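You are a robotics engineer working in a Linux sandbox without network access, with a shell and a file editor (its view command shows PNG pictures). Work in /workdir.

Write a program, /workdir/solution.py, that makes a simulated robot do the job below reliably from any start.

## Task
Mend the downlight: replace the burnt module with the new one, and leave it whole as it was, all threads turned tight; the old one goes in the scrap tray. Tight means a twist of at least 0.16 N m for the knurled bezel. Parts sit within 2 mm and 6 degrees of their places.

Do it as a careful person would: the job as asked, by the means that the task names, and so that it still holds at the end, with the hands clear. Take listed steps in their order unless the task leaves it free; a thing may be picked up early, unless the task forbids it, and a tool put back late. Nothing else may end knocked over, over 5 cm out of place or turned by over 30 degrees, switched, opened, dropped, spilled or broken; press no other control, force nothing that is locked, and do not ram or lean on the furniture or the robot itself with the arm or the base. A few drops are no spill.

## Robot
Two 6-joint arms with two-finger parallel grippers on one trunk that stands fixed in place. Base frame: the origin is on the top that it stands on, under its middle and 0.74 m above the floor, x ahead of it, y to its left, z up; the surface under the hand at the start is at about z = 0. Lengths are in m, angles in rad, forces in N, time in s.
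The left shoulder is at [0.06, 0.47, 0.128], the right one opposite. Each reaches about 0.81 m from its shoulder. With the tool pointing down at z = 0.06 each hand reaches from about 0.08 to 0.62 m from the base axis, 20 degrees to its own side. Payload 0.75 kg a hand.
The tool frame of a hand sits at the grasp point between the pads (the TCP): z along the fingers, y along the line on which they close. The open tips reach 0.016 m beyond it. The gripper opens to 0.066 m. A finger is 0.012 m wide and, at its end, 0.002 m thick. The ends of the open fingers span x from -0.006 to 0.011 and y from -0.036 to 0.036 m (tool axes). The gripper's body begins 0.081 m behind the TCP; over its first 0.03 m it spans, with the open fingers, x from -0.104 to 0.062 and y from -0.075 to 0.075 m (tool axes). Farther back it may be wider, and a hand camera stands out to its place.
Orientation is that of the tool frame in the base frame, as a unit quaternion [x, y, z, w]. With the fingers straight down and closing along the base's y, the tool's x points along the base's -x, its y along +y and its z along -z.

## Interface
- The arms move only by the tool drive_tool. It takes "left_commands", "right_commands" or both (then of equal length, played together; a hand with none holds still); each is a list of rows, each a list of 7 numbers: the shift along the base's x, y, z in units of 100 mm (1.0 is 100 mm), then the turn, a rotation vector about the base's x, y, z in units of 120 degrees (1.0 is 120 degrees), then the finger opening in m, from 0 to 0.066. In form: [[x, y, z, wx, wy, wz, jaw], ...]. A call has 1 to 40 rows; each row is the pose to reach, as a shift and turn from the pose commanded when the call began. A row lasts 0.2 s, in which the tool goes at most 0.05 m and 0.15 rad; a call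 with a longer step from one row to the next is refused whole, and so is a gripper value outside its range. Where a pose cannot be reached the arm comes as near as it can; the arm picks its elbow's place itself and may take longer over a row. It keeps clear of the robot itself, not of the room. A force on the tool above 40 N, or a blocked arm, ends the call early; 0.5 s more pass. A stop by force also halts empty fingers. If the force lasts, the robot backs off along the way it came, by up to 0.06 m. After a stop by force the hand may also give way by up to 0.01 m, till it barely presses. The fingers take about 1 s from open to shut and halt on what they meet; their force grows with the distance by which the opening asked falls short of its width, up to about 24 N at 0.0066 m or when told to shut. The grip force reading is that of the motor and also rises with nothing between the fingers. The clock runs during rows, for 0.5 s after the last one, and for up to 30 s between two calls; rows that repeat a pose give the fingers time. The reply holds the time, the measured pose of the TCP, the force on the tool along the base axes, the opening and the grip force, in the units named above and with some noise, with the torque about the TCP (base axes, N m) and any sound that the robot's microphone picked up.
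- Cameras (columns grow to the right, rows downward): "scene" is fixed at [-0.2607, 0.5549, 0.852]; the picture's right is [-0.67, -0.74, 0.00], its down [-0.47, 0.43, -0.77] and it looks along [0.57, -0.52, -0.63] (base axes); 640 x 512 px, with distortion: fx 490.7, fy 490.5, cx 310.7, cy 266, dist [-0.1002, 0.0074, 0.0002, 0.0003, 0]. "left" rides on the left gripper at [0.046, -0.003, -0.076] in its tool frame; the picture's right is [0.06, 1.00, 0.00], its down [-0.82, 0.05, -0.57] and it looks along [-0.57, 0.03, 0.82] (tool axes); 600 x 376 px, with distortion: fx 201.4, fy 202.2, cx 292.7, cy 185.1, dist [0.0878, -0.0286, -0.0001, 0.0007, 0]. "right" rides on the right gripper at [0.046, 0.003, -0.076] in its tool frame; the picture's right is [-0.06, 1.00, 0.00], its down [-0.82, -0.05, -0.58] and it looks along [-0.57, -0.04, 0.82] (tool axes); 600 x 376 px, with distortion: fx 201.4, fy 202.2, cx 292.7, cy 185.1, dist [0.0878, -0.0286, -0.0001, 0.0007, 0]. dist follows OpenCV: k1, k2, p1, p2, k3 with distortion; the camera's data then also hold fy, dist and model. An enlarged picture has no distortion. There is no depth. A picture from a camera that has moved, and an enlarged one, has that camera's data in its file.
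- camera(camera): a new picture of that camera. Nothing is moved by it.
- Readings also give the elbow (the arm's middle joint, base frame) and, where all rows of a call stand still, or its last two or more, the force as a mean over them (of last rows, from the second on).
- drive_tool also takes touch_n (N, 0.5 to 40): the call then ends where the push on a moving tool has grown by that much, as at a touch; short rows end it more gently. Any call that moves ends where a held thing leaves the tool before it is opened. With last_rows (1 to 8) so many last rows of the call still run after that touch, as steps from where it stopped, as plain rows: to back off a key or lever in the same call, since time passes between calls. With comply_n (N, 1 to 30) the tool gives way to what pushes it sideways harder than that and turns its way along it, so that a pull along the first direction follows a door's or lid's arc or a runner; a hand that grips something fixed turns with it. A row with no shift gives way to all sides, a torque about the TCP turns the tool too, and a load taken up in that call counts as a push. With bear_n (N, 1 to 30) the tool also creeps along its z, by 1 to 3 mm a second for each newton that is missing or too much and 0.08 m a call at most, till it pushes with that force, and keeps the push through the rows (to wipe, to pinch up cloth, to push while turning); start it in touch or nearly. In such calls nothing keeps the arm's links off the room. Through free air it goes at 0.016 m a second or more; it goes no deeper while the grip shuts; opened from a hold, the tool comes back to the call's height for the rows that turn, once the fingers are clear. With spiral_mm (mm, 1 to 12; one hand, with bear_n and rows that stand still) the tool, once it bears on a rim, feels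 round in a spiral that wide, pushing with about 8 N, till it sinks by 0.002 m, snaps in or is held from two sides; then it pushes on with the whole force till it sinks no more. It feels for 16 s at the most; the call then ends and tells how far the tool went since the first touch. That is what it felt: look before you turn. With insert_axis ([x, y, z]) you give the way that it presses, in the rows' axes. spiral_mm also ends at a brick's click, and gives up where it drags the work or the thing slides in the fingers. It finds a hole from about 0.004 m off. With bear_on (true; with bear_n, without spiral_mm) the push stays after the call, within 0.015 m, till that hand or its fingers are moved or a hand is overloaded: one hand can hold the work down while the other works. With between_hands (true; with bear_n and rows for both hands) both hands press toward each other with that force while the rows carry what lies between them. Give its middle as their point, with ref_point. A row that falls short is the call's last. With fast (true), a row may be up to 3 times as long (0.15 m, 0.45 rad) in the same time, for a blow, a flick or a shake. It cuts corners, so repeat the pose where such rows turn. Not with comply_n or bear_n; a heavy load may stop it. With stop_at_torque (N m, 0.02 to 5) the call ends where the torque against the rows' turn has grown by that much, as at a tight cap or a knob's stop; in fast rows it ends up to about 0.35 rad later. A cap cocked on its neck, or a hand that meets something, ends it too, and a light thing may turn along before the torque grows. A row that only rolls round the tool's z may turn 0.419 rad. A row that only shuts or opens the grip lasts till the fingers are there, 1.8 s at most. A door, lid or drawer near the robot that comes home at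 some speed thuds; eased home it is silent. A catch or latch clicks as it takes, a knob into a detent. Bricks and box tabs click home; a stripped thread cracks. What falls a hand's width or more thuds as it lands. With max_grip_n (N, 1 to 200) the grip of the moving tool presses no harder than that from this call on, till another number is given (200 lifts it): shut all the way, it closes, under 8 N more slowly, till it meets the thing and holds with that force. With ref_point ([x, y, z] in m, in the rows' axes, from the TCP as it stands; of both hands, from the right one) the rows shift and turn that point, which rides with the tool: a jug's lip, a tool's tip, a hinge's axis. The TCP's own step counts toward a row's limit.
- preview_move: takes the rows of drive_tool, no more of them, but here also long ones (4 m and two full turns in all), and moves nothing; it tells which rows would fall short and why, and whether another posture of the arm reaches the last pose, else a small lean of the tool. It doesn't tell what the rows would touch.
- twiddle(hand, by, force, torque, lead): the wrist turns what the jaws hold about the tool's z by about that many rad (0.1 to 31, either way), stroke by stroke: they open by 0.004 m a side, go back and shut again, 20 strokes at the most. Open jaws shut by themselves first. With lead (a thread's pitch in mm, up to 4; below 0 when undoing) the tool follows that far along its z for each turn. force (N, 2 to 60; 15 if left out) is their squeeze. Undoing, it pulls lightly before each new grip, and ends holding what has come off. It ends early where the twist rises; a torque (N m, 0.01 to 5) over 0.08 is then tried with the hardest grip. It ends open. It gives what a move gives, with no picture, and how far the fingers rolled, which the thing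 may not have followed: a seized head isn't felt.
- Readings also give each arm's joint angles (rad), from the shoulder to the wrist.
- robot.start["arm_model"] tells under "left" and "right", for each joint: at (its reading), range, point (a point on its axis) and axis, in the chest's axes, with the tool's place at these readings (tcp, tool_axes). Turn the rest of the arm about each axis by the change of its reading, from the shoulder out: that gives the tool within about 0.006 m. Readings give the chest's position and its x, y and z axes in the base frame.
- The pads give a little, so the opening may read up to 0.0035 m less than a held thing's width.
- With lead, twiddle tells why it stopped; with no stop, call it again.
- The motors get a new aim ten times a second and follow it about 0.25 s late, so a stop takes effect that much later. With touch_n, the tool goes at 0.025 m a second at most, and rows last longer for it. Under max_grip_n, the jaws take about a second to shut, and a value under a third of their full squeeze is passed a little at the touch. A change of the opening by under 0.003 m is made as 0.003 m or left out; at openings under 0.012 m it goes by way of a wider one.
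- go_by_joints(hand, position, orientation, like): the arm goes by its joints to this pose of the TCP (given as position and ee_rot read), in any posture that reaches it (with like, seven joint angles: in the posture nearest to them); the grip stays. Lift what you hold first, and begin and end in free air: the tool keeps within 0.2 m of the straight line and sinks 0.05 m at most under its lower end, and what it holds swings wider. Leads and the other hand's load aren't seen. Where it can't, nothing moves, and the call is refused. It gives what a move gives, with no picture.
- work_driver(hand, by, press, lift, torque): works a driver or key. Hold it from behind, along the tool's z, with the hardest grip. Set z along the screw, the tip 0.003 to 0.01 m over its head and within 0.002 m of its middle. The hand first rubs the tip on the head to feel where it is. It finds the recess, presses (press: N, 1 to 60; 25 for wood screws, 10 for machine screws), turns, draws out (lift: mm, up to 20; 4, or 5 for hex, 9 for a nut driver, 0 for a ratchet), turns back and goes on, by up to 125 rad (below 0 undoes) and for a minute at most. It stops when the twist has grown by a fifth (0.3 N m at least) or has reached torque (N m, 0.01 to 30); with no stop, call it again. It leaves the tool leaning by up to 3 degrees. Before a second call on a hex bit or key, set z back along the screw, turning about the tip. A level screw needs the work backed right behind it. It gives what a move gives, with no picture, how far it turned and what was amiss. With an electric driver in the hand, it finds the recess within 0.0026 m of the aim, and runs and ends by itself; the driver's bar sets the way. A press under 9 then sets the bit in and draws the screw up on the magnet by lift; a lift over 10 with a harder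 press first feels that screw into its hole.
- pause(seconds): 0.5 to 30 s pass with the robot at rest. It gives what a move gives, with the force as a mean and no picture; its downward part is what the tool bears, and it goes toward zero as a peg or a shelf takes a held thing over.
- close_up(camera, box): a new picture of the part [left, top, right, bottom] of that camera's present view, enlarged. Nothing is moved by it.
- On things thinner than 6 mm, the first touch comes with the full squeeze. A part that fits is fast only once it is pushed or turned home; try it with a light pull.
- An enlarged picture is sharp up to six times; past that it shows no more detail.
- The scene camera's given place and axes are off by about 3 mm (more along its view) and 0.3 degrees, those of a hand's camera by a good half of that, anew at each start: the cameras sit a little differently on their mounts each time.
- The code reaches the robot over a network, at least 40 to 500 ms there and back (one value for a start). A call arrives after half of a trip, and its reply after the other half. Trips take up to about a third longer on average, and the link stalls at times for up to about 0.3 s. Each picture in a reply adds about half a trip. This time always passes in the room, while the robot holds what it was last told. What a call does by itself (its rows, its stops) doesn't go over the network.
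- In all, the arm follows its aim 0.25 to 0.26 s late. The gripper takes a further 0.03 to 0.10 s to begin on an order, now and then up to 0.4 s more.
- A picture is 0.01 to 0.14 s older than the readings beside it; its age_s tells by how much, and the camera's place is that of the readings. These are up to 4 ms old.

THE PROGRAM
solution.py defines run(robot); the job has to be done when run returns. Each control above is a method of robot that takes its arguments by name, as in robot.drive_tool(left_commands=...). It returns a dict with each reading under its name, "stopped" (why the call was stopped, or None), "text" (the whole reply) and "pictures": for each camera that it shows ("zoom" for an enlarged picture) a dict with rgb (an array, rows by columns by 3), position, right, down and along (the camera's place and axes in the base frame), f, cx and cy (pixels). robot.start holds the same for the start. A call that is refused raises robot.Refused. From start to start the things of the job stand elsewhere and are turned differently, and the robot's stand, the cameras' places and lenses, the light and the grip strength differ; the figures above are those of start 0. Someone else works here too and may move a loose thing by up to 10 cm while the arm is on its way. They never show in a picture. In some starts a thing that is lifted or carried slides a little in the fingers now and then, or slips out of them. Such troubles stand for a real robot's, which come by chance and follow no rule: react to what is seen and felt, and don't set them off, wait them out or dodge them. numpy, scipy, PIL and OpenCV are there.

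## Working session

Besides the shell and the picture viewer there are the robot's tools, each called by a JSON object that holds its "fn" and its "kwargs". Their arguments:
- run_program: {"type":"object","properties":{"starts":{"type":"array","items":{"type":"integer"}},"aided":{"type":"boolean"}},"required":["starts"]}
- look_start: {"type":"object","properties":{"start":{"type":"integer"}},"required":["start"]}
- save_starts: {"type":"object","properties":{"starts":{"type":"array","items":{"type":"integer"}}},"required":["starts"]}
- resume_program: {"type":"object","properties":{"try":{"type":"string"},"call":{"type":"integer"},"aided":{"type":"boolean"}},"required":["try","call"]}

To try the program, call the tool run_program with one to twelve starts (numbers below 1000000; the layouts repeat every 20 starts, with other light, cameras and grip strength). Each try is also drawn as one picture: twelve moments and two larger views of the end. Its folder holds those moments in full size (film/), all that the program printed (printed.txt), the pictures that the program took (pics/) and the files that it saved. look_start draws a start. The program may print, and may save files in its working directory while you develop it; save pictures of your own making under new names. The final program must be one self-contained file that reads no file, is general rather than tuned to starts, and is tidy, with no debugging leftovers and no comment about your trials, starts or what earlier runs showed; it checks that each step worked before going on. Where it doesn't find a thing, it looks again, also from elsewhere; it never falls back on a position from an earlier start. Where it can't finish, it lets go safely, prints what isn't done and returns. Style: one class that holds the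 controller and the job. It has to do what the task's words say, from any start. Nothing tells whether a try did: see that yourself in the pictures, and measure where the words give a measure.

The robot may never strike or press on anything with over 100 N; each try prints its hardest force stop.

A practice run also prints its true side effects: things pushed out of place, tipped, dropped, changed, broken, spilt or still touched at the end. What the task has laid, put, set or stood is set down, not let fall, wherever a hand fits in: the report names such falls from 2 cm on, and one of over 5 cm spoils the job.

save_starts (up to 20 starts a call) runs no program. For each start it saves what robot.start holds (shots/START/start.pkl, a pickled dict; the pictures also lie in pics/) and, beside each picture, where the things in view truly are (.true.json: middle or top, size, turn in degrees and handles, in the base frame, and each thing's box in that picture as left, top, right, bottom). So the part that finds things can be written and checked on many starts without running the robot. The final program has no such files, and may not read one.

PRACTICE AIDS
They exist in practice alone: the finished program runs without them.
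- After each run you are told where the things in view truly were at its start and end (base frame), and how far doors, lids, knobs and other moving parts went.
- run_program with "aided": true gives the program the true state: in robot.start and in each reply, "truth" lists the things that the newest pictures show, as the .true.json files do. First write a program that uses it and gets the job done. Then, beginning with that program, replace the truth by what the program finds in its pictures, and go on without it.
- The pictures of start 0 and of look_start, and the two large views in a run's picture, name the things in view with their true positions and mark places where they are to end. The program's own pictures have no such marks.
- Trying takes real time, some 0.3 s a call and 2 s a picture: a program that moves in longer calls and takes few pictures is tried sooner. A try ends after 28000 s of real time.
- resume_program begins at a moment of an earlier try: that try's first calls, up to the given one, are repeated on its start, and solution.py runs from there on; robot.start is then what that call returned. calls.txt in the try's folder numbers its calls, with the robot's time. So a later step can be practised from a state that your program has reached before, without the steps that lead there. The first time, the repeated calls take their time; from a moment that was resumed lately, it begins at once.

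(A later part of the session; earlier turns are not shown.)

```bash
cd /workdir && ls && wc -l src/*.py && cat b.sh sm.sh lg.sh
```

```text
__pycache__
an1.py
an2.py
an20.py
an21.py
an22.py
an23.py
an24.py
an25.py
an26.py
an27.py
an28.py
an29.py
an3.py
an30.py
an31.py
an32.py
an33.py
an4.py
an40.py
an41.py
an42.py
an43.py
an44.py
an45.py
an46.py
an47.py
an48.py
an5.py
an50.py
an51.py
an52.py
an53.py
an6.py
an7.py
an8.py
b.sh
ba.py
ba1.py
ba2.py
const0.py
ctl.py
ctl2.py
ctl3.py
e1.py
e10.py
e11.py
e2.py
e3.py
e4.py
e5.py
e6.py
e7.py
e8.py
e9.py
ed.py
explib.py
head.py
kin.py
lg.sh
lib.py
mine
mont.py
pics
runs
shots
show.py
sm.sh
solution.py
src
src_old1
src_old2
src_old3
src_old4
src_old5
start0
t1.py
t2.py
t3.py
t42.sh
vis.py
   153 src/a_geom.py
   535 src/b_vision.py
   430 src/c_ctl.py
   389 src/d_job.py
    70 src/dev.py
     1 src/mark.py
    21 src/x1.py
    28 src/x2.py
    26 src/x3.py
     8 src/x4.py
    19 src/x5.py
    18 src/x6.py
     4 src/x7.py
    49 src/x8.py
    23 src/x9.py
  1774 total
#!/bin/bash
cd /workdir/src; cat a_geom.py b_vision.py c_ctl.py $( [ -f d_job.py ] && echo d_job.py ) dev.py "$@" > ../solution.py; python -m py_compile ../solution.py
#!/bin/bash
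# sm.sh run [from to]: the log without the single moves
./lg.sh $1 ${2:-0} ${3:-99999} ${4:-170} | grep -v -E '^ ?[0-9]+ [0-9]+ (\. |travel|roll|grip|SETTLE|CREEP|REST|LET_GO|CLASP|GRASP|APPROACH|SNUG|correct True)'
#!/bin/bash
# lg.sh run from to
awk -v a=$2 -v b=$3 '{n=$1+0; if($1 ~ /^[0-9]+$/) cur=n; if(cur>=a && cur<=b) print}' /workdir/runs/$1*/log.txt | sed 's/  */ /g; s/\[ /[/g; s/array//g' | cut -c1-${4:-150}
```

```bash
cd /workdir && cat src/a_geom.py
```

```text
"""Mend a downlight: swap its burnt module for the new one and screw it together again."""
from collections import namedtuple
from functools import partial
from itertools import islice
from types import SimpleNamespace

import cv2
import numpy as np
from numpy.linalg import inv, norm
from scipy.spatial.transform import Rotation

UP = np.array([0.0, 0.0, 1.0])
LEVEL = np.array([1.0, 1.0, 0.0])
DOWN = np.diag([-1.0, 1.0, -1.0, 1.0])
OPEN = 0.066
PADS = np.array([0.0, 0.0, 0.012])  # the place in the tool's frame where parts are held
LEAN = 0.25  # of the fingers, as a rule
LEANS = -0.72, 0.98  # beyond these the gripper's body meets the bench
REACH = 0.575  # level, from the shoulder
JOINTS = [0, 1, 3, 4, 5, 6]
MIRROR = np.array([-1.0, 1, 1, -1, 1, -1])  # makes the left joints count like the right ones
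PLAY = np.array([5.5, 10.0, 8.5, 2.0, 2.5, 7.0]) / 1e3  # how far each joint trails its aim
ROLL_LIMIT = 2.8
TIGHT_HEIGHT = 0.0485  # of the bezel's foot
TIGHT_TWIST = 0.16
TRAY_FLOOR = 0.004

# Spread of the arm's errors: joint offsets, give under gravity, camera mount, foot of the arm.
ARM_ERRORS = np.r_[[0.035] * 6, 0, 0.02, 0.01, 0, 0.01, 0, [0.002] * 3, [0.004] * 3, 0.008, 0.008, 0.004]


# ---------------------------------------------------------------- geometry

def frame(shift=(0, 0, 0), turn=(0, 0, 0)):
    pose = np.eye(4)
    pose[:3, :3] = cv2.Rodrigues(np.array(turn, float))[0]
    pose[:3, 3] = shift
    return pose


def pose_of(position, axes):
    return frame(position, Rotation.from_matrix(np.array(axes, float).T).as_rotvec())


def turn_of(pose):
    return Rotation.from_matrix(pose[:3, :3]).as_rotvec()


def twist_of(pose):
    return np.r_[pose[:3, 3], turn_of(pose)]


def place(pose, points):
    return np.asarray(points, float) @ pose[:3, :3].T + pose[:3, 3]


def shifted(pose, by):
    return frame(by) @ pose


def unit(v):
    return v / (norm(v, axis=-1, keepdims=True) + 1e-12)


def wrap(angle, period=2 * np.pi):
    return (angle + period / 2) % period - period / 2


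def yaw_of(pose):
    return np.arctan2(pose[1, 0], pose[0, 0])


def heading_of(tool):
    """The way a hand faces: at right angles to the line on which it closes."""
    return np.arctan2(-tool[0, 1], tool[1, 1])


def tilt_of(pose):
    return np.arccos(np.clip(pose[2, 2], -1, 1))


def swing(a, b):
    """The shortest turn that takes direction a to direction b."""
    axis = np.cross(a, b)
    return unit(axis) * np.arctan2(norm(axis), a @ b)


def tool_pose(point, heading, lean=0.0):
    """Fingers down with their pads at a point, their tips leaning forward."""
    return frame(point, UP * heading) @ DOWN @ frame(turn=(0, -lean, 0)) @ frame(-PADS)


def lean_of(up):
    """How far a tool leans forward, given the direction in its frame that points up."""
    return np.arctan2(-up[0], -up[2])


def apart(a, b):
    """The level distance between points."""
    return norm((a - b)[..., :2], axis=-1)


def ramp(x, low, high):
    return np.clip((x - low) / (high - low), 0, 1)


# ---------------------------------------------------------------- kinematics

def forward(arm, q):
    """Tool pose and Jacobian at the joint angles q."""
    pose, axes, points = np.eye(4), [], []
    for axis, point, angle in zip(arm.axes, arm.points, q - arm.zero):
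        axes.append(pose[:3, :3] @ axis)
        points.append(place(pose, point))
        link = frame(turn=axis * angle)
        link[:3, 3] = point - link[:3, :3] @ point
        pose = pose @ link
    pose = pose @ arm.tool
    axes = np.array(axes)
    return pose, np.vstack([np.cross(axes, pose[:3, 3] - points).T, axes.T])


def inverse(arm, goal, q):
    """Joint angles near q for a tool pose, or as close to it as the arm gets."""
    q = np.array(q, float)
    for _ in range(25):
        pose, jac = forward(arm, q)
        error = np.r_[goal[:3, 3] - pose[:3, 3], turn_of(goal @ inv(pose))]
        if np.abs(error).max() < 1e-5:
            break
        step = np.linalg.solve(jac.T @ jac + 1e-5 * np.eye(6), jac.T @ error)
        q += step * min(1, 0.4 / np.abs(step).max())
        q[2] = max(q[2], 0.3)
    return q


def short_steps(arm, start, end):
    """The step between two sets of joint angles, cut into pieces that fit into a row."""
    step = twist_of(inv(forward(arm, start)[0]) @ forward(arm, end)[0])
    turn_limit = 0.41 if np.array_equal(start[:5], end[:5]) else 0.14
    stops = np.linspace(start, end, int(max(norm(step[:3]) / 0.046, norm(step[3:]) / turn_limit)) + 2)
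    return [end] if len(stops) == 2 else [q for a, b in zip(stops, stops[1:]) for q in short_steps(arm, a, b)]


def true_tool(arm, q, errors):
    """Where the tool really is when the joints read q."""
    lever = forward(arm, q)[1][2]
    return shifted(forward(arm, q + errors[:6] + errors[6:12] * lever)[0], errors[18:])


def true_camera(arm, q, errors):
    return true_tool(arm, q, errors) @ frame(errors[12:15], errors[15:18]) @ arm.mount
```

```bash
cd /workdir && cat src/b_vision.py
```

```text
# ---------------------------------------------------------------- pictures

BENCH = np.array([92.0, 134.0, 108.0])  # pictures are balanced so that the bench has this colour


def camera_pose(picture):
    return pose_of(picture["position"], [picture["right"], picture["down"], picture["along"]])


def project(lens, points):
    """Pixels of points given in the camera's frame."""
    depth = np.maximum(points[..., 2], 1e-3)
    x, y = points[..., 0] / depth, points[..., 1] / depth
    if lens.get("dist") is not None:
        r2 = np.minimum(x * x + y * y, 2.5)
        bend = 1 + lens["dist"][0] * r2 + lens["dist"][1] * r2 * r2
        x, y = x * bend, y * bend
    return np.stack([lens["f"] * x + lens["cx"], lens.get("fy", lens["f"]) * y + lens["cy"]], -1)


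def make_view(picture, pose):
    """A colour-balanced picture with a soft mask for each colour that matters."""
    image = cv2.GaussianBlur(np.asarray(picture["rgb"], np.float32), (0, 0), 0.7)
    r, g, b = cv2.split(image)
    bench = (g > 1.2 * r) & (g > 1.1 * b) & (g > 50)
    if bench.mean() > 0.01:
        image *= (BENCH / np.median(image[bench], axis=0)).astype(np.float32)
    r, g, b = cv2.split(image)
    light = (r + g + b) / 3
    scale = light + 15
    green = ramp((g - np.maximum(r, b)) / scale, 0.06, 0.14) * ramp(light, 35, 50)
    blue = ramp((b - np.maximum(r, g)) / scale, 0.15, 0.35) * ramp(b, 40, 60)
    yellow = ramp((np.minimum(r, g) - b) / scale, 0.42, 0.6)
    red = ramp((r - g) / scale, 0.4, 0.7)
    brown = ramp((r - b) / scale, 0.18, 0.3) * (1 - yellow) * (1 - red)
    grey = (1 - green) * (1 - blue) * (1 - yellow) * (1 - red) * (1 - brown)
    masks = dict(green=green, blue=blue, yellow=yellow, red=red, brown=brown, any=np.ones_like(light),
                 dim=ramp(light, 85, 65) * (1 - blue) * (1 - brown) * (1 - red),
                 dark=grey * ramp(light, 75, 55), pale=grey * ramp(light, 55, 75))
    return SimpleNamespace(lens=picture, pose=pose, image=image, light=light, masks=masks)


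def shrunk(view, factor):
    """A view with fewer pixels."""
    lens = view.lens
    return make_view(dict(rgb=cv2.resize(view.image, None, fx=factor, fy=factor, interpolation=cv2.INTER_AREA),
                          f=lens["f"] * factor, fy=lens.get("fy", lens["f"]) * factor, dist=lens.get("dist"),
                          cx=(lens["cx"] + 0.5) * factor - 0.5, cy=(lens["cy"] + 0.5) * factor - 0.5), view.pose)


def mask(view, colours):
    if colours not in view.masks:
        view.masks[colours] = np.minimum(1, sum(view.masks[name] for name in colours.split()))
    return view.masks[colours]


def sample(image, pixels):
    flat = pixels.reshape(len(pixels), -1, 2).astype(np.float32)
    values = cv2.remap(image, flat[..., 0], flat[..., 1], cv2.INTER_LINEAR, borderMode=cv2.BORDER_CONSTANT)
    return values.reshape(pixels.shape[:-1] + image.shape[2:])


# ---------------------------------------------------------------- outlines
# An edge is its points with their directions along it and outward. An outline is a list of
# (edge, colours inside, colours outside) in a thing's own frame, as seen from an eye in that frame.

SHADES = {"lighter": 1, "darker": -1}


def rim(radius, z, count=90, x=0):
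    """A level circle."""
    angle = np.arange(count) * 2 * np.pi / count
    out = np.c_[np.cos(angle), np.sin(angle), 0 * angle]
    return out * radius + (x, 0, z), out[:, [1, 0, 2]] * (-1, 1, 0), out


def ring(radius, z, count=16):
    return rim(radius, z, count)[0]


def only(edge, keep):
    return tuple(part[keep] for part in edge)


def join(edges):
    return tuple(np.concatenate(part) for part in zip(*edges))


def mark(eye, edge, way, steep=0.2):
    """A rim on a face that looks up (way 1) or down (way -1), where it is seen steeply enough."""
    return only(edge, way * unit(eye - edge[0])[:, 2] > steep)


def crease(eye, radius, z, way):
    """The near side of the rim of such a face."""
    edge = mark(eye, rim(radius, z), way, 0.1)
    return only(edge, (unit((eye - edge[0]) * LEVEL) * edge[2]).sum(1) > 0.15)


def turned(eye, *corners):
    """The silhouette of a round body whose convex profile has these corners (radius, z), from its foot up."""
    corners, edges = np.array(corners), []
    faces = np.vstack([(0, -1), unit(np.diff(corners, axis=0))[:, ::-1] * (1, -1), (0, 1)])
    for corner, below, above in zip(corners, faces, faces[1:]):
        points, along, out = rim(*corner)
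        normals = np.array([out * face[0] + UP * face[1] for face in (below, above)])
        shown = (normals * (eye - points)).sum(2) > 0
        edges.append(only((points, along, normals.sum(0)), shown[0] != shown[1]))
    (radius, low), (_, high) = corners[corners[:, 0] == corners[:, 0].max()]
    if norm(eye[:2]) > radius:
        for way in -1, 1:
            angle = np.arctan2(eye[1], eye[0]) + way * np.arccos(radius / norm(eye[:2]))
            out = np.array([np.cos(angle), np.sin(angle), 0])
            edges.append(stretch(out * radius + UP * low, out * radius + UP * high, out, 0.0014))
    return join(edges)


def stretch(start, end, out, step=0.002):
    points = np.linspace(start, end, int(norm(end - start) / step) + 1)[1:-1]
    return points, np.tile(unit(end - start), (len(points), 1)), np.tile(out, (len(points), 1))


def block(eye, low, high, rounding):
    """The silhouette of a box with rounded edges."""
    corners, edges = np.array([np.add(low, rounding), np.subtract(high, rounding)]), []
    for axis in range(3):
        a, b = (axis + 1) % 3, (axis + 2) % 3
        for i, j in np.ndindex(2, 2):
            ends, out = corners.copy(), np.zeros(3)
            ends[:, a], ends[:, b], out[a], out[b] = corners[i, a], corners[j, b], 2 * i - 1, 2 * j - 1
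            faces = out * (eye - ends[0]) > rounding
            if faces[a] != faces[b]:
                across = unit(np.cross(ends[1] - ends[0], eye - ends[0]))
                across *= np.sign(across @ out)
                edges.append(stretch(*(ends + rounding * across), across))
    return join(edges)


def past_cylinder(edge, eye, radius, low, high):
    """What an upright cylinder leaves in sight of an edge."""
    points, ray = edge[0], eye - edge[0] + 1e-12
    span = np.sort(np.c_[low - points[:, 2], high - points[:, 2]] / ray[:, 2:], 1).clip(0, 1)
    nearest = -(points[:, :2] * ray[:, :2]).sum(1) / (ray[:, :2] ** 2).sum(1)
    nearest = np.clip(nearest, span[:, 0], span[:, 1])
    return only(edge, (span[:, 1] <= span[:, 0]) | (apart(points + nearest[:, None] * ray, 0) > radius))


def past_box(edge, eye, low, high):
    """What a box leaves in sight of an edge."""
    a, b = ((corner - edge[0]) / (eye - edge[0] + 1e-12) for corner in (low, high))
    return only(edge, np.maximum(np.minimum(a, b).max(1), 0) >= np.minimum(np.maximum(a, b).min(1), 1))


def lamp_outline(eye):
    """The jig's plate and its two blue blocks, with the closed lamp between them."""
    blocks = [np.array([(-0.0221, a, 0.0063), (0.0221, b, 0.03105)]) for a, b in ((0.027, 0.0502), (-0.0502, -0.027))]
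    corners = np.array([(1, 1, 1), (-1, 1, 1), (-1, -1, 1), (1, -1, 1)]) * (0.045, 0.07, 0.0085)
    plate = join([stretch(a, b, unit((a + b) * LEVEL)) for a, b in zip(corners, np.roll(corners, 1, 0))])
    for low, high in blocks:
        plate = past_box(plate, eye, low - 0.002, high + 0.002)
    jaws = join([block(eye, low, high, 0.00225) for low, high in blocks])
    bezel = turned(eye, (0.0287, 0.0485), (0.0287, 0.0987), (0.0273, 0.1))
    return [(past_cylinder(plate, eye, 0.031, 0, 0.105), "pale", "green"),
            (past_cylinder(only(jaws, jaws[0][:, 2] > 0.0115), eye, 0.031, 0, 0.105), "blue", "pale green"),
            (only(bezel, bezel[0][:, 2] > 0.049), "dim", "lighter")]


def bezel_outline(eye):
    return [(turned(eye, (0.0287, 0), (0.0287, 0.0502), (0.0273, 0.0515)), "dim", "lighter"),
            (mark(eye, rim(0.019, 0.0515), 1), "any", "any"),
            (mark(eye, rim(0.0257, 0), -1), "any", "any")]


def grooves(eye, z):
    """The outermost dark ring on the lens."""
    return [(mark(eye, rim(radius, z), 1, 0.5), "any", shade) for radius, shade in ((0.01636, "lighter"), (0.01486, "darker"))]


def lens_outline(eye):
    disc = turned(eye, (0.0225, 0.005), (0.0225, 0.01175), (0.0213, 0.013))
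    boss = turned(eye, (0.0165, 0), (0.0183, 0.002), (0.0183, 0.005))
    creases = [crease(eye, 0.0225, 0.01175, 1), crease(eye, 0.0225, 0.005, -1),
               crease(eye, 0.0165, 0, -1), past_cylinder(boss, eye, 0.0225, 0.0049, 0.013)]
    return [(past_cylinder(disc, eye, 0.0175, 0, 0.005), "pale", "green dark blue red"), (join(creases), "any", "any"),
            *grooves(eye, 0.013)]


def reflector_foot(eye):
    return join([crease(eye, 0.0225, 0, -1), mark(eye, rim(0.0134, 0), -1)])


def reflector_outline(eye):
    """It mirrors whatever is round it, so its edges have no colours of their own."""
    mouth = [crease(eye, 0.0225, 0.018, 1), mark(eye, rim(0.0196, 0.018), 1), mark(eye, rim(0.0124, 0.0028), 1, 0.85)]
    return [(join([turned(eye, (0.0225, 0), (0.0225, 0.018)), reflector_foot(eye), *mouth]), "any", "any")]


def pair_outline(eye):
    """The lens on the reflector."""
    body = turned(eye, (0.0225, 0), (0.0225, 0.02475), (0.0213, 0.026))
    upper = body[0][:, 2] > 0.018
    return [(only(body, upper), "pale", "green dark blue red"),
            (join([only(body, ~upper), crease(eye, 0.0225, 0.02475, 1), reflector_foot(eye)]), "any", "any"),
            (crease(eye, 0.0225, 0.018, 1), "any", "darker"), *grooves(eye, 0.026)]


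def module_outline(eye, body, surround, emitter):
    disc = past_cylinder(turned(eye, (0.0205, 0), (0.0205, 0.011)), eye, 0.0115, 0.011, 0.015)
    dome = past_cylinder(turned(eye, (0.012, 0.011), (0.012, 0.0129), (0.01, 0.015)), eye, 0.0205, 0, 0.0111)
    creases = [crease(eye, 0.0205, 0.011, 1), crease(eye, 0.0205, 0, -1), only(dome, dome[0][:, 2] > 0.012)]
    return [(disc, body, surround), (join(creases), "any", "any"), (mark(eye, rim(0.0085, 0.015), 1), emitter, body)]


def burnt_outline(eye):
    return module_outline(eye, "brown", "green blue yellow red dark pale", "dark pale")


def new_outline(eye):
    dots = mark(eye, join([rim(0.00184, 0.0111, 16, x) for x in (-0.016, 0.016)]), 1)
    return module_outline(eye, "pale", "green dark blue red", "yellow") + [(dots, "yellow brown", "pale")]


# ---------------------------------------------------------------- the things of the job
# Each has its own frame, with the origin at the middle of its foot.

def patch(xs, ys, z):
    """A grid of points, mirrored into all four quarters."""
    return np.array([(a * x, b * y, z) for x in xs for y in ys for a in (-1, 1) for b in (-1, 1)])


def border(x, y, z):
    return np.vstack([patch([x], np.linspace(0.1, 0.9, 3) * y, z), patch(np.linspace(0.1, 0.9, 3) * x, [y], z)])


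# Swatches are the colours that a thing shows at points of its frame; sure is how well they have to fit.
LAMP = SimpleNamespace(name="lamp", sure=0.3, swatches=[
    [("blue", patch([0.005, 0.017], [0.034, 0.044], 0.031))], [("dim", ring(0.024, 0.1))], [("pale", ring(0.008, 0.097))],
    [("pale dark blue", border(0.038, 0.063, 0.008))], [("green", border(0.058, 0.083, 0))]])
TRAY = SimpleNamespace(name="scrap tray", sure=0.17, swatches=[
    [("red", border(0.055, 0.07, 0.034)), ("green", border(0.065, 0.08, 0.034))],
    [("not green", border(0.055, 0.07, 0.034))], [("not green", border(0.044, 0.059, 0))],
    [("not red", border(0.07, 0.085, 0.034))]])

# hold and waist: heights of the finger pads on a part that stands upright and on one that doesn't;
# entry and seat: heights of its foot as it meets the lamp and at home.
Part = namedtuple("Part", "name radius height hold waist entry seat colours outline")
BURNT = Part("burnt module", 0.0205, 0.015, 0.009, 0.0055, 0.068, 0.06, "brown", burnt_outline)
NEW = Part("new module", 0.0205, 0.015, 0.009, 0.0055, 0.068, 0.06, "pale yellow", new_outline)
REFLECTOR = Part("reflector", 0.0225, 0.018, 0.011, 0.009, 0.0755, 0.071, "pale dark", reflector_outline)
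LENS = Part("lens", 0.0225, 0.013, 0.011, 0.009, 0.089, 0.084, "pale", lens_outline)
PAIR = Part("reflector with its lens", 0.0225, 0.026, 0.011, 0.011, 0.0755, 0.071, "pale dark", pair_outline)
BEZEL = Part("bezel", 0.0287, 0.0515, 0.027, 0.026, 0.097, 0.053, "dim", bezel_outline)
PARTS = BURNT, NEW, REFLECTOR, LENS, PAIR, BEZEL
MENDED = NEW, REFLECTOR, LENS, BEZEL


def pieces(part, pose=np.eye(4)):
    """The single parts that make up a part, with their poses."""
    return {REFLECTOR: pose, LENS: pose @ frame(UP * (LENS.seat - REFLECTOR.seat))} if part is PAIR else {part: pose}


def sits(pose, home):
    """Whether a round part is at home, however it is turned about its axis."""
    off = inv(home) @ pose
    return norm(off[:2, 3]) < 0.0016 and abs(off[2, 3]) < 0.0013 and tilt_of(off) < 0.05


def size_of(part):
    """The radius of the ball that holds a part."""
    return np.hypot(part.radius, part.height / 2)


def middle_of(part, pose):
    return place(pose, UP * part.height / 2)


def rise_of(part, pose):
    """Half the height that a part takes up in a pose."""
    return part.radius * np.sin(tilt_of(pose)) + part.height / 2 * abs(pose[2, 2])


def base_of(part, pose):
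    """The point on which a part stands in a pose."""
    return middle_of(part, pose) - UP * rise_of(part, pose)


def stood(part, pose, point):
    return shifted(pose, point - base_of(part, pose))


def rested(part, pose):
    """The nearest pose in which a part stands on the bench on an end, or lies there on its side."""
    axis = pose[:3, 2]
    turn = swing(axis, unit(axis * (UP if abs(axis[2]) > 0.7 else LEVEL)))
    return stood(part, frame(turn=turn) @ pose, middle_of(part, pose) * LEVEL)


def flipped(part, pose):
    return pose @ frame(UP * 2 * part.waist, (np.pi, 0, 0))


def ways_to_lie(part, point, tilts):
    """Poses of a part at a point, tilted by some angles in degrees, to all sides."""
    return [stood(part, frame(turn=UP * yaw) @ frame(turn=(0, tilt, 0)), point) for tilt in np.radians(tilts)
            for yaw in np.linspace(0, 2 * np.pi, max(1, round(24 * np.sin(tilt))), endpoint=False)]


def at_rest(pose):
    """Whether a round part stands on an end or lies on its side."""
    return abs(np.sin(2 * tilt_of(pose))) < 0.25


# ---------------------------------------------------------------- searching

def grid(xs, ys, step):
    return np.array([(x, y, 0) for x in np.arange(*xs, step) for y in np.arange(*ys, step)])


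def shows(view, colours, points):
    """How far points have some colours; outside the picture they have none."""
    if colours.startswith("not "):
        return 1 - shows(view, colours[4:], points)
    return sample(mask(view, colours), project(view.lens, place(inv(view.pose), points)))


def coverage(view, spots, *swatches):
    """For each spot, the share of the points round it at which all swatches (colours, points) hold together."""
    return np.concatenate([np.prod([shows(view, colours, some[:, None] + points) for colours, points in swatches], 0).mean(1)
                           for some in np.array_split(spots, len(spots) // 30000 + 1)])


def halo(view, radius, count=16):
    """A circle that faces the camera."""
    return ring(radius, 0, count) @ view.pose[:3, :3].T


def search(view, thing):
    """The pose on the bench at which a thing's swatches fit a picture best, if they fit well."""
    best, pose, spots = thing.sure, None, grid((0.0, 0.7), (-0.6, 0.6), 0.004)
    for yaw in np.arange(18) * np.pi / 18:
        turn, left, score = frame(turn=UP * yaw), spots, np.ones(len(spots))
        for swatch in thing.swatches:
            if len(left):
                score = score * coverage(view, left, *((colours, place(turn, points)) for colours, points in swatch))
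                left, score = left[score > 0.05], score[score > 0.05]
        if len(left) and score.max() > best:
            top = (score > 0.9 * score.max()) & (apart(left, left[score.argmax()]) < 0.03)
            best, pose = score.max(), shifted(turn, left[top].mean(0))
    return pose


def leads(view, part, posts, near):
    """Places on the bench that show a blot of a part's colours apart from known posts, the likeliest first."""
    known = np.zeros_like(view.light)
    for x, y, top, radius in posts:
        corners = place(inv(view.pose), np.vstack([ring(radius + 0.004, z) for z in (0, top)]) + (x, y, 0))
        if corners[:, 2].min() > 0.02:
            cv2.fillConvexPoly(known, cv2.convexHull(project(view.lens, corners).astype(np.int32)), 1)
    view.masks.update(known=known, wanted=mask(view, part.colours) * (1 - known))
    spots, size = grid((-0.05, 0.65), (-0.65, 0.65), 0.005) + UP * part.hold, size_of(part)
    score = coverage(view, spots, ("wanted", np.vstack([halo(view, share * part.radius, 8) for share in (0.3, 0.8)])))
    spots, score = np.vstack([spots[score > 0.1], UP]), np.r_[score[score > 0.1], 0]
    score *= coverage(view, spots, *(("green red known", side * halo(view, 1.2 * size + 0.005)) for side in (1, -1))) ** 2
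    score *= (score > 0.04) * np.exp(-apart(spots, near) / 0.3)
    while score.max() > 0:
        close = apart(spots, spots[score.argmax()])
        yield spots[(close < size) & (score > 0.8 * score.max())].mean(0) * LEVEL
        score[close < 2 * size] = 0


# ---------------------------------------------------------------- fitting

def drawn(view, seen, edge):
    """Those points of an edge that lie in the picture, their pixels and outward directions there."""
    points, along, out = edge
    pixels, ahead, beside = project(view.lens, place(seen, [points, points + 1e-4 * along, points + 1e-4 * out]))
    normals = unit(ahead - pixels)[:, ::-1] * (1, -1)
    normals *= np.sign((normals * (beside - pixels)).sum(1))[:, None]
    return only((points, pixels, normals), ((pixels > 4) & (pixels < np.array(view.light.shape[::-1]) - 5)).all(1))


def belongs(view, inside, outside, inner, outer):
    """How well two sets of pixels show an edge's inside and outside; each is a function that picks from an image."""
    if outside in SHADES:
        return inner(mask(view, inside)) * ramp(SHADES[outside] * (outer(view.light) - inner(view.light)), 0, 8)
    return inner(mask(view, inside)) * outer(mask(view, outside))


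def evidence(view, inside, outside, direction, border):
    """Where a picture shows edges of some colours whose outside lies in one of sixteen directions."""
    key = inside, outside, direction, border
    if key not in view.masks:
        angles = direction * np.pi / 8 + np.arange(4) * np.pi / 2
        inner, left, outer, right = (
            partial(cv2.warpAffine, M=np.c_[np.eye(2), 2.5 * np.array([np.cos(angle), np.sin(angle)])],
                    dsize=view.light.shape[::-1], borderMode=cv2.BORDER_REPLICATE) for angle in angles)
        across, along = (norm(a(view.image) - b(view.image), axis=2) for a, b in ((inner, outer), (left, right)))
        shown = (0.3 + 0.7 * belongs(view, inside, outside, inner, outer)) * ramp(across - 1.5 * along, 3, 20)
        view.masks[key] = np.pad(shown, border)
    return view.masks[key]


def slide(view, pose, outline, reach):
    """Shift a pose level, by up to reach pixels, to where its outline fits best; also gives how well it does."""
    seen, votes, count = inv(view.pose) @ pose, np.zeros((2 * reach + 1,) * 2, np.float32), 10
    for edge, inside, outside in outline(inv(seen)[:3, 3]):
        _, pixels, normals = only(drawn(view, seen, edge), slice(None, None, 2))
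        directions = np.round(np.arctan2(normals[:, 1], normals[:, 0]) * 8 / np.pi).astype(int) % 16
        for (x, y), direction in zip(pixels.round().astype(int), directions):
            votes += evidence(view, inside, outside, direction, reach)[y:y + len(votes), x:x + len(votes)]
        count += len(pixels)
    row, column = np.unravel_index(cv2.GaussianBlur(votes, (0, 0), 1).argmax(), votes.shape)
    seen[:2, 3] += (np.array([column, row]) - reach) * seen[2, 3] / view.lens["f"]
    seen[:3, 3] *= np.clip((pose - view.pose)[2, 3] / (view.pose[2, :3] @ seen[:3, 3]), 0.8, 1.25)
    return view.pose @ seen, votes.max() / count


def match_edges(view, seen, outline, reach):
    """Look along each outline point's normal for the colour change that belongs there."""
    found = [(np.zeros((0, 3)), np.zeros((0, 2)), np.zeros((0, 2)), np.zeros(0))]
    steps = np.arange(-reach - 2, reach + 3.0)
    for edge, inside, outside in outline(inv(seen)[:3, 3]):
        points, pixels, normals = drawn(view, seen, edge)
        if not len(points):
            continue
        lines = pixels[:, None] + steps[:, None] * normals[:, None]
        colour = sample(view.image, lines)
        change = norm(colour[:, 2:] - colour[:, :-2], axis=2)
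        before, here, after = change[:, :-2], change[:, 1:-1], change[:, 2:]
        fits = belongs(view, inside, outside, partial(sample, pixels=lines[:, :-4]), partial(sample, pixels=lines[:, 4:]))
        weight = np.maximum(fits, 0.25) * ramp(here, 5, 16) * (here >= before) * (here >= after)
        best = np.arange(len(points)), (weight * np.sqrt(here) * np.exp(-0.5 * (steps[2:-2] / reach) ** 2)).argmax(1)
        fine = 0.5 * (before - after)[best] / np.minimum((before + after - 2 * here)[best], -1e-6)
        offset = best[1] - reach + np.clip(fine, -0.5, 0.5)
        found.append((points, pixels + offset[:, None] * normals, normals, weight[best]))
    return join(found)


def fit(view, pose, outline, spread=(0.01,) * 3 + (0.1,) * 3, reaches=(12, 6, 3, 3)):
    """The pose that lays an outline on the picture's edges; spread is how well the guess is known."""
    guess, x, prior = inv(view.pose) @ pose, np.zeros(6), np.array(spread) ** -2.0

    def misfit(x):
        return ((project(view.lens, place(guess @ frame(x[:3], x[3:]), points)) - pixels) * normals).sum(1)

    for reach in reaches:
        points, pixels, normals, weight = match_edges(view, guess @ frame(x[:3], x[3:]), outline, reach)
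        miss = misfit(x)
        jac = np.stack([(misfit(x + 1e-6 * e) - miss) / 1e-6 for e in np.eye(6)], 1)
        for scale in np.geomspace(reach / 2, max(0.5, reach / 8), 4):
            trust = weight / (1 + (miss / scale) ** 2) ** 2 / max(1, scale) ** 2
            certainty = jac.T @ (trust[:, None] * jac) + np.diag(prior)
            step = -np.linalg.solve(certainty, jac.T @ (trust * miss) + prior * x)
            x, miss = x + step, miss + jac @ step
    good = ((np.abs(miss) < 1.2) * ramp(weight, 0, 0.5)).sum()
    return SimpleNamespace(pose=view.pose @ guess @ frame(x[:3], x[3:]), spread=inv(certainty),
                           share=good / max(120, len(miss)), score=good - 0.4 * len(miss))


def fit_part(view, pose, part):
    """Fit a part's outline; the new module is also turned to its two dots."""
    found = fit(view, pose, part.outline, reaches=(5, 4, 3, 3))
    if part is NEW:
        dots = shows(view, "yellow brown", place(found.pose, ring(0.016, 0.011, 120)))
        dots = sum(np.roll(dots[:60] + dots[60:], k) * (4 - abs(k)) for k in range(-3, 4))
        found = fit(view, found.pose @ frame(turn=UP * wrap(dots.argmax() * np.pi / 60, np.pi)), part.outline, reaches=(4, 3))
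    found.part = part
    return found


def best_of(fits, share=0.5):
    """The best of some fits, if it is good enough to be believed."""
    best = max(fits, key=lambda found: found.score, default=None)
    return best if best and best.share > share else None


def measure(view, part, guesses, reach):
    """Fits of a part's outline, from coarse to fine, to a place within reach of some guessed poses."""
    scale = view.lens["f"] / norm((guesses[0] - view.pose)[:3, 3])
    factor = min(1, 1400 / scale)
    small = shrunk(view, factor)
    slid = sorted((slide(small, pose, part.outline, int(reach * scale * factor)) for pose in guesses), key=lambda x: -x[1])
    rough = [fit(small, pose, part.outline, (0.005,) * 3 + (0.1,) * 3, (5, 4, 3)) for pose, _ in slid[:12]]
    return [fit_part(view, found.pose, part) for found in sorted(rough, key=lambda found: -found.score)[:4]]


def recognise(view, points, reach, vagueness):
    """Which of some parts is in a picture, and how it lies; each would stand within reach of its point.

    Vagueness is by how much the camera's place may be off, as a share of its distance."""
    fits = []
    for tilts in [0, 180], [90], [15, 30, 45, 60, 75, 105, 120, 135, 150, 165]:
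        more = [found for part, point in points.items() for found in measure(view, part, ways_to_lie(part, point, tilts), reach)]
        more += [fit_part(view, flipped(found.part, found.pose), found.part) for found in more if found.share > 0.4]
        for found in more:
            off = base_of(found.part, found.pose) - points[found.part]
            astray = max(abs(off[2]), apart(off, 0) - 1.5 * reach) - vagueness * norm(points[found.part] - view.pose[:3, 3])
            found.score += 15 * at_rest(found.pose) - 5000 * max(0, astray)
        fits += [found for found in more if found.score > 35]
        if any(found.score > 100 and found.share > 0.75 for found in fits):
            break
    return best_of(fits)


# ---------------------------------------------------------------- room

def hull(jaw):
    """Points on the outside of a gripper, in its tool frame."""
    fingers = [patch([0.008 + 0.1 * back], [jaw / 2 + 0.003 + 0.2 * back], 0.016 - back)
               for back in np.arange(0, 0.08, 0.015)]
    return np.vstack([*fingers, patch(np.linspace(0.012, 0.083, 4), [0.015, 0.045, 0.075], -0.081) - (0.021, 0, 0)])


def post_of(part, pose):
    """A post (x, y, top, radius) that takes up the room of a part."""
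    return *(middle_of(part, pose) + UP * rise_of(part, pose)), part.radius + 0.01 * np.sin(tilt_of(pose))


def lift(points, posts, margin, slope):
    """How far some points would have to rise to be over the bench and over posts with sloping sides."""
    gaps = np.maximum(0, apart(points[:, None, :2], posts[:, :2]) - posts[:, 3] - margin)
    return (np.maximum(0, (posts[:, 2] - slope * gaps).max(1)) - points[:, 2]).max()


def laying(part, axis):
    """How best to put down a part whose axis in the tool's frame is given.

    Gives a cost, which grows with the quarter turns still needed to right it, and the direction to point up."""
    options = []
    for quarters in 0, 1, -1, 2:
        up = place(frame(turn=(0, quarters * np.pi / 2, 0)), axis)
        if LEANS[0] < lean_of(up) < LEANS[1]:
            options.append(((lean_of(up) - LEAN) ** 2 + 3 * abs(quarters) * (part is not BURNT), up))
    return min(options, key=lambda option: option[0])
```

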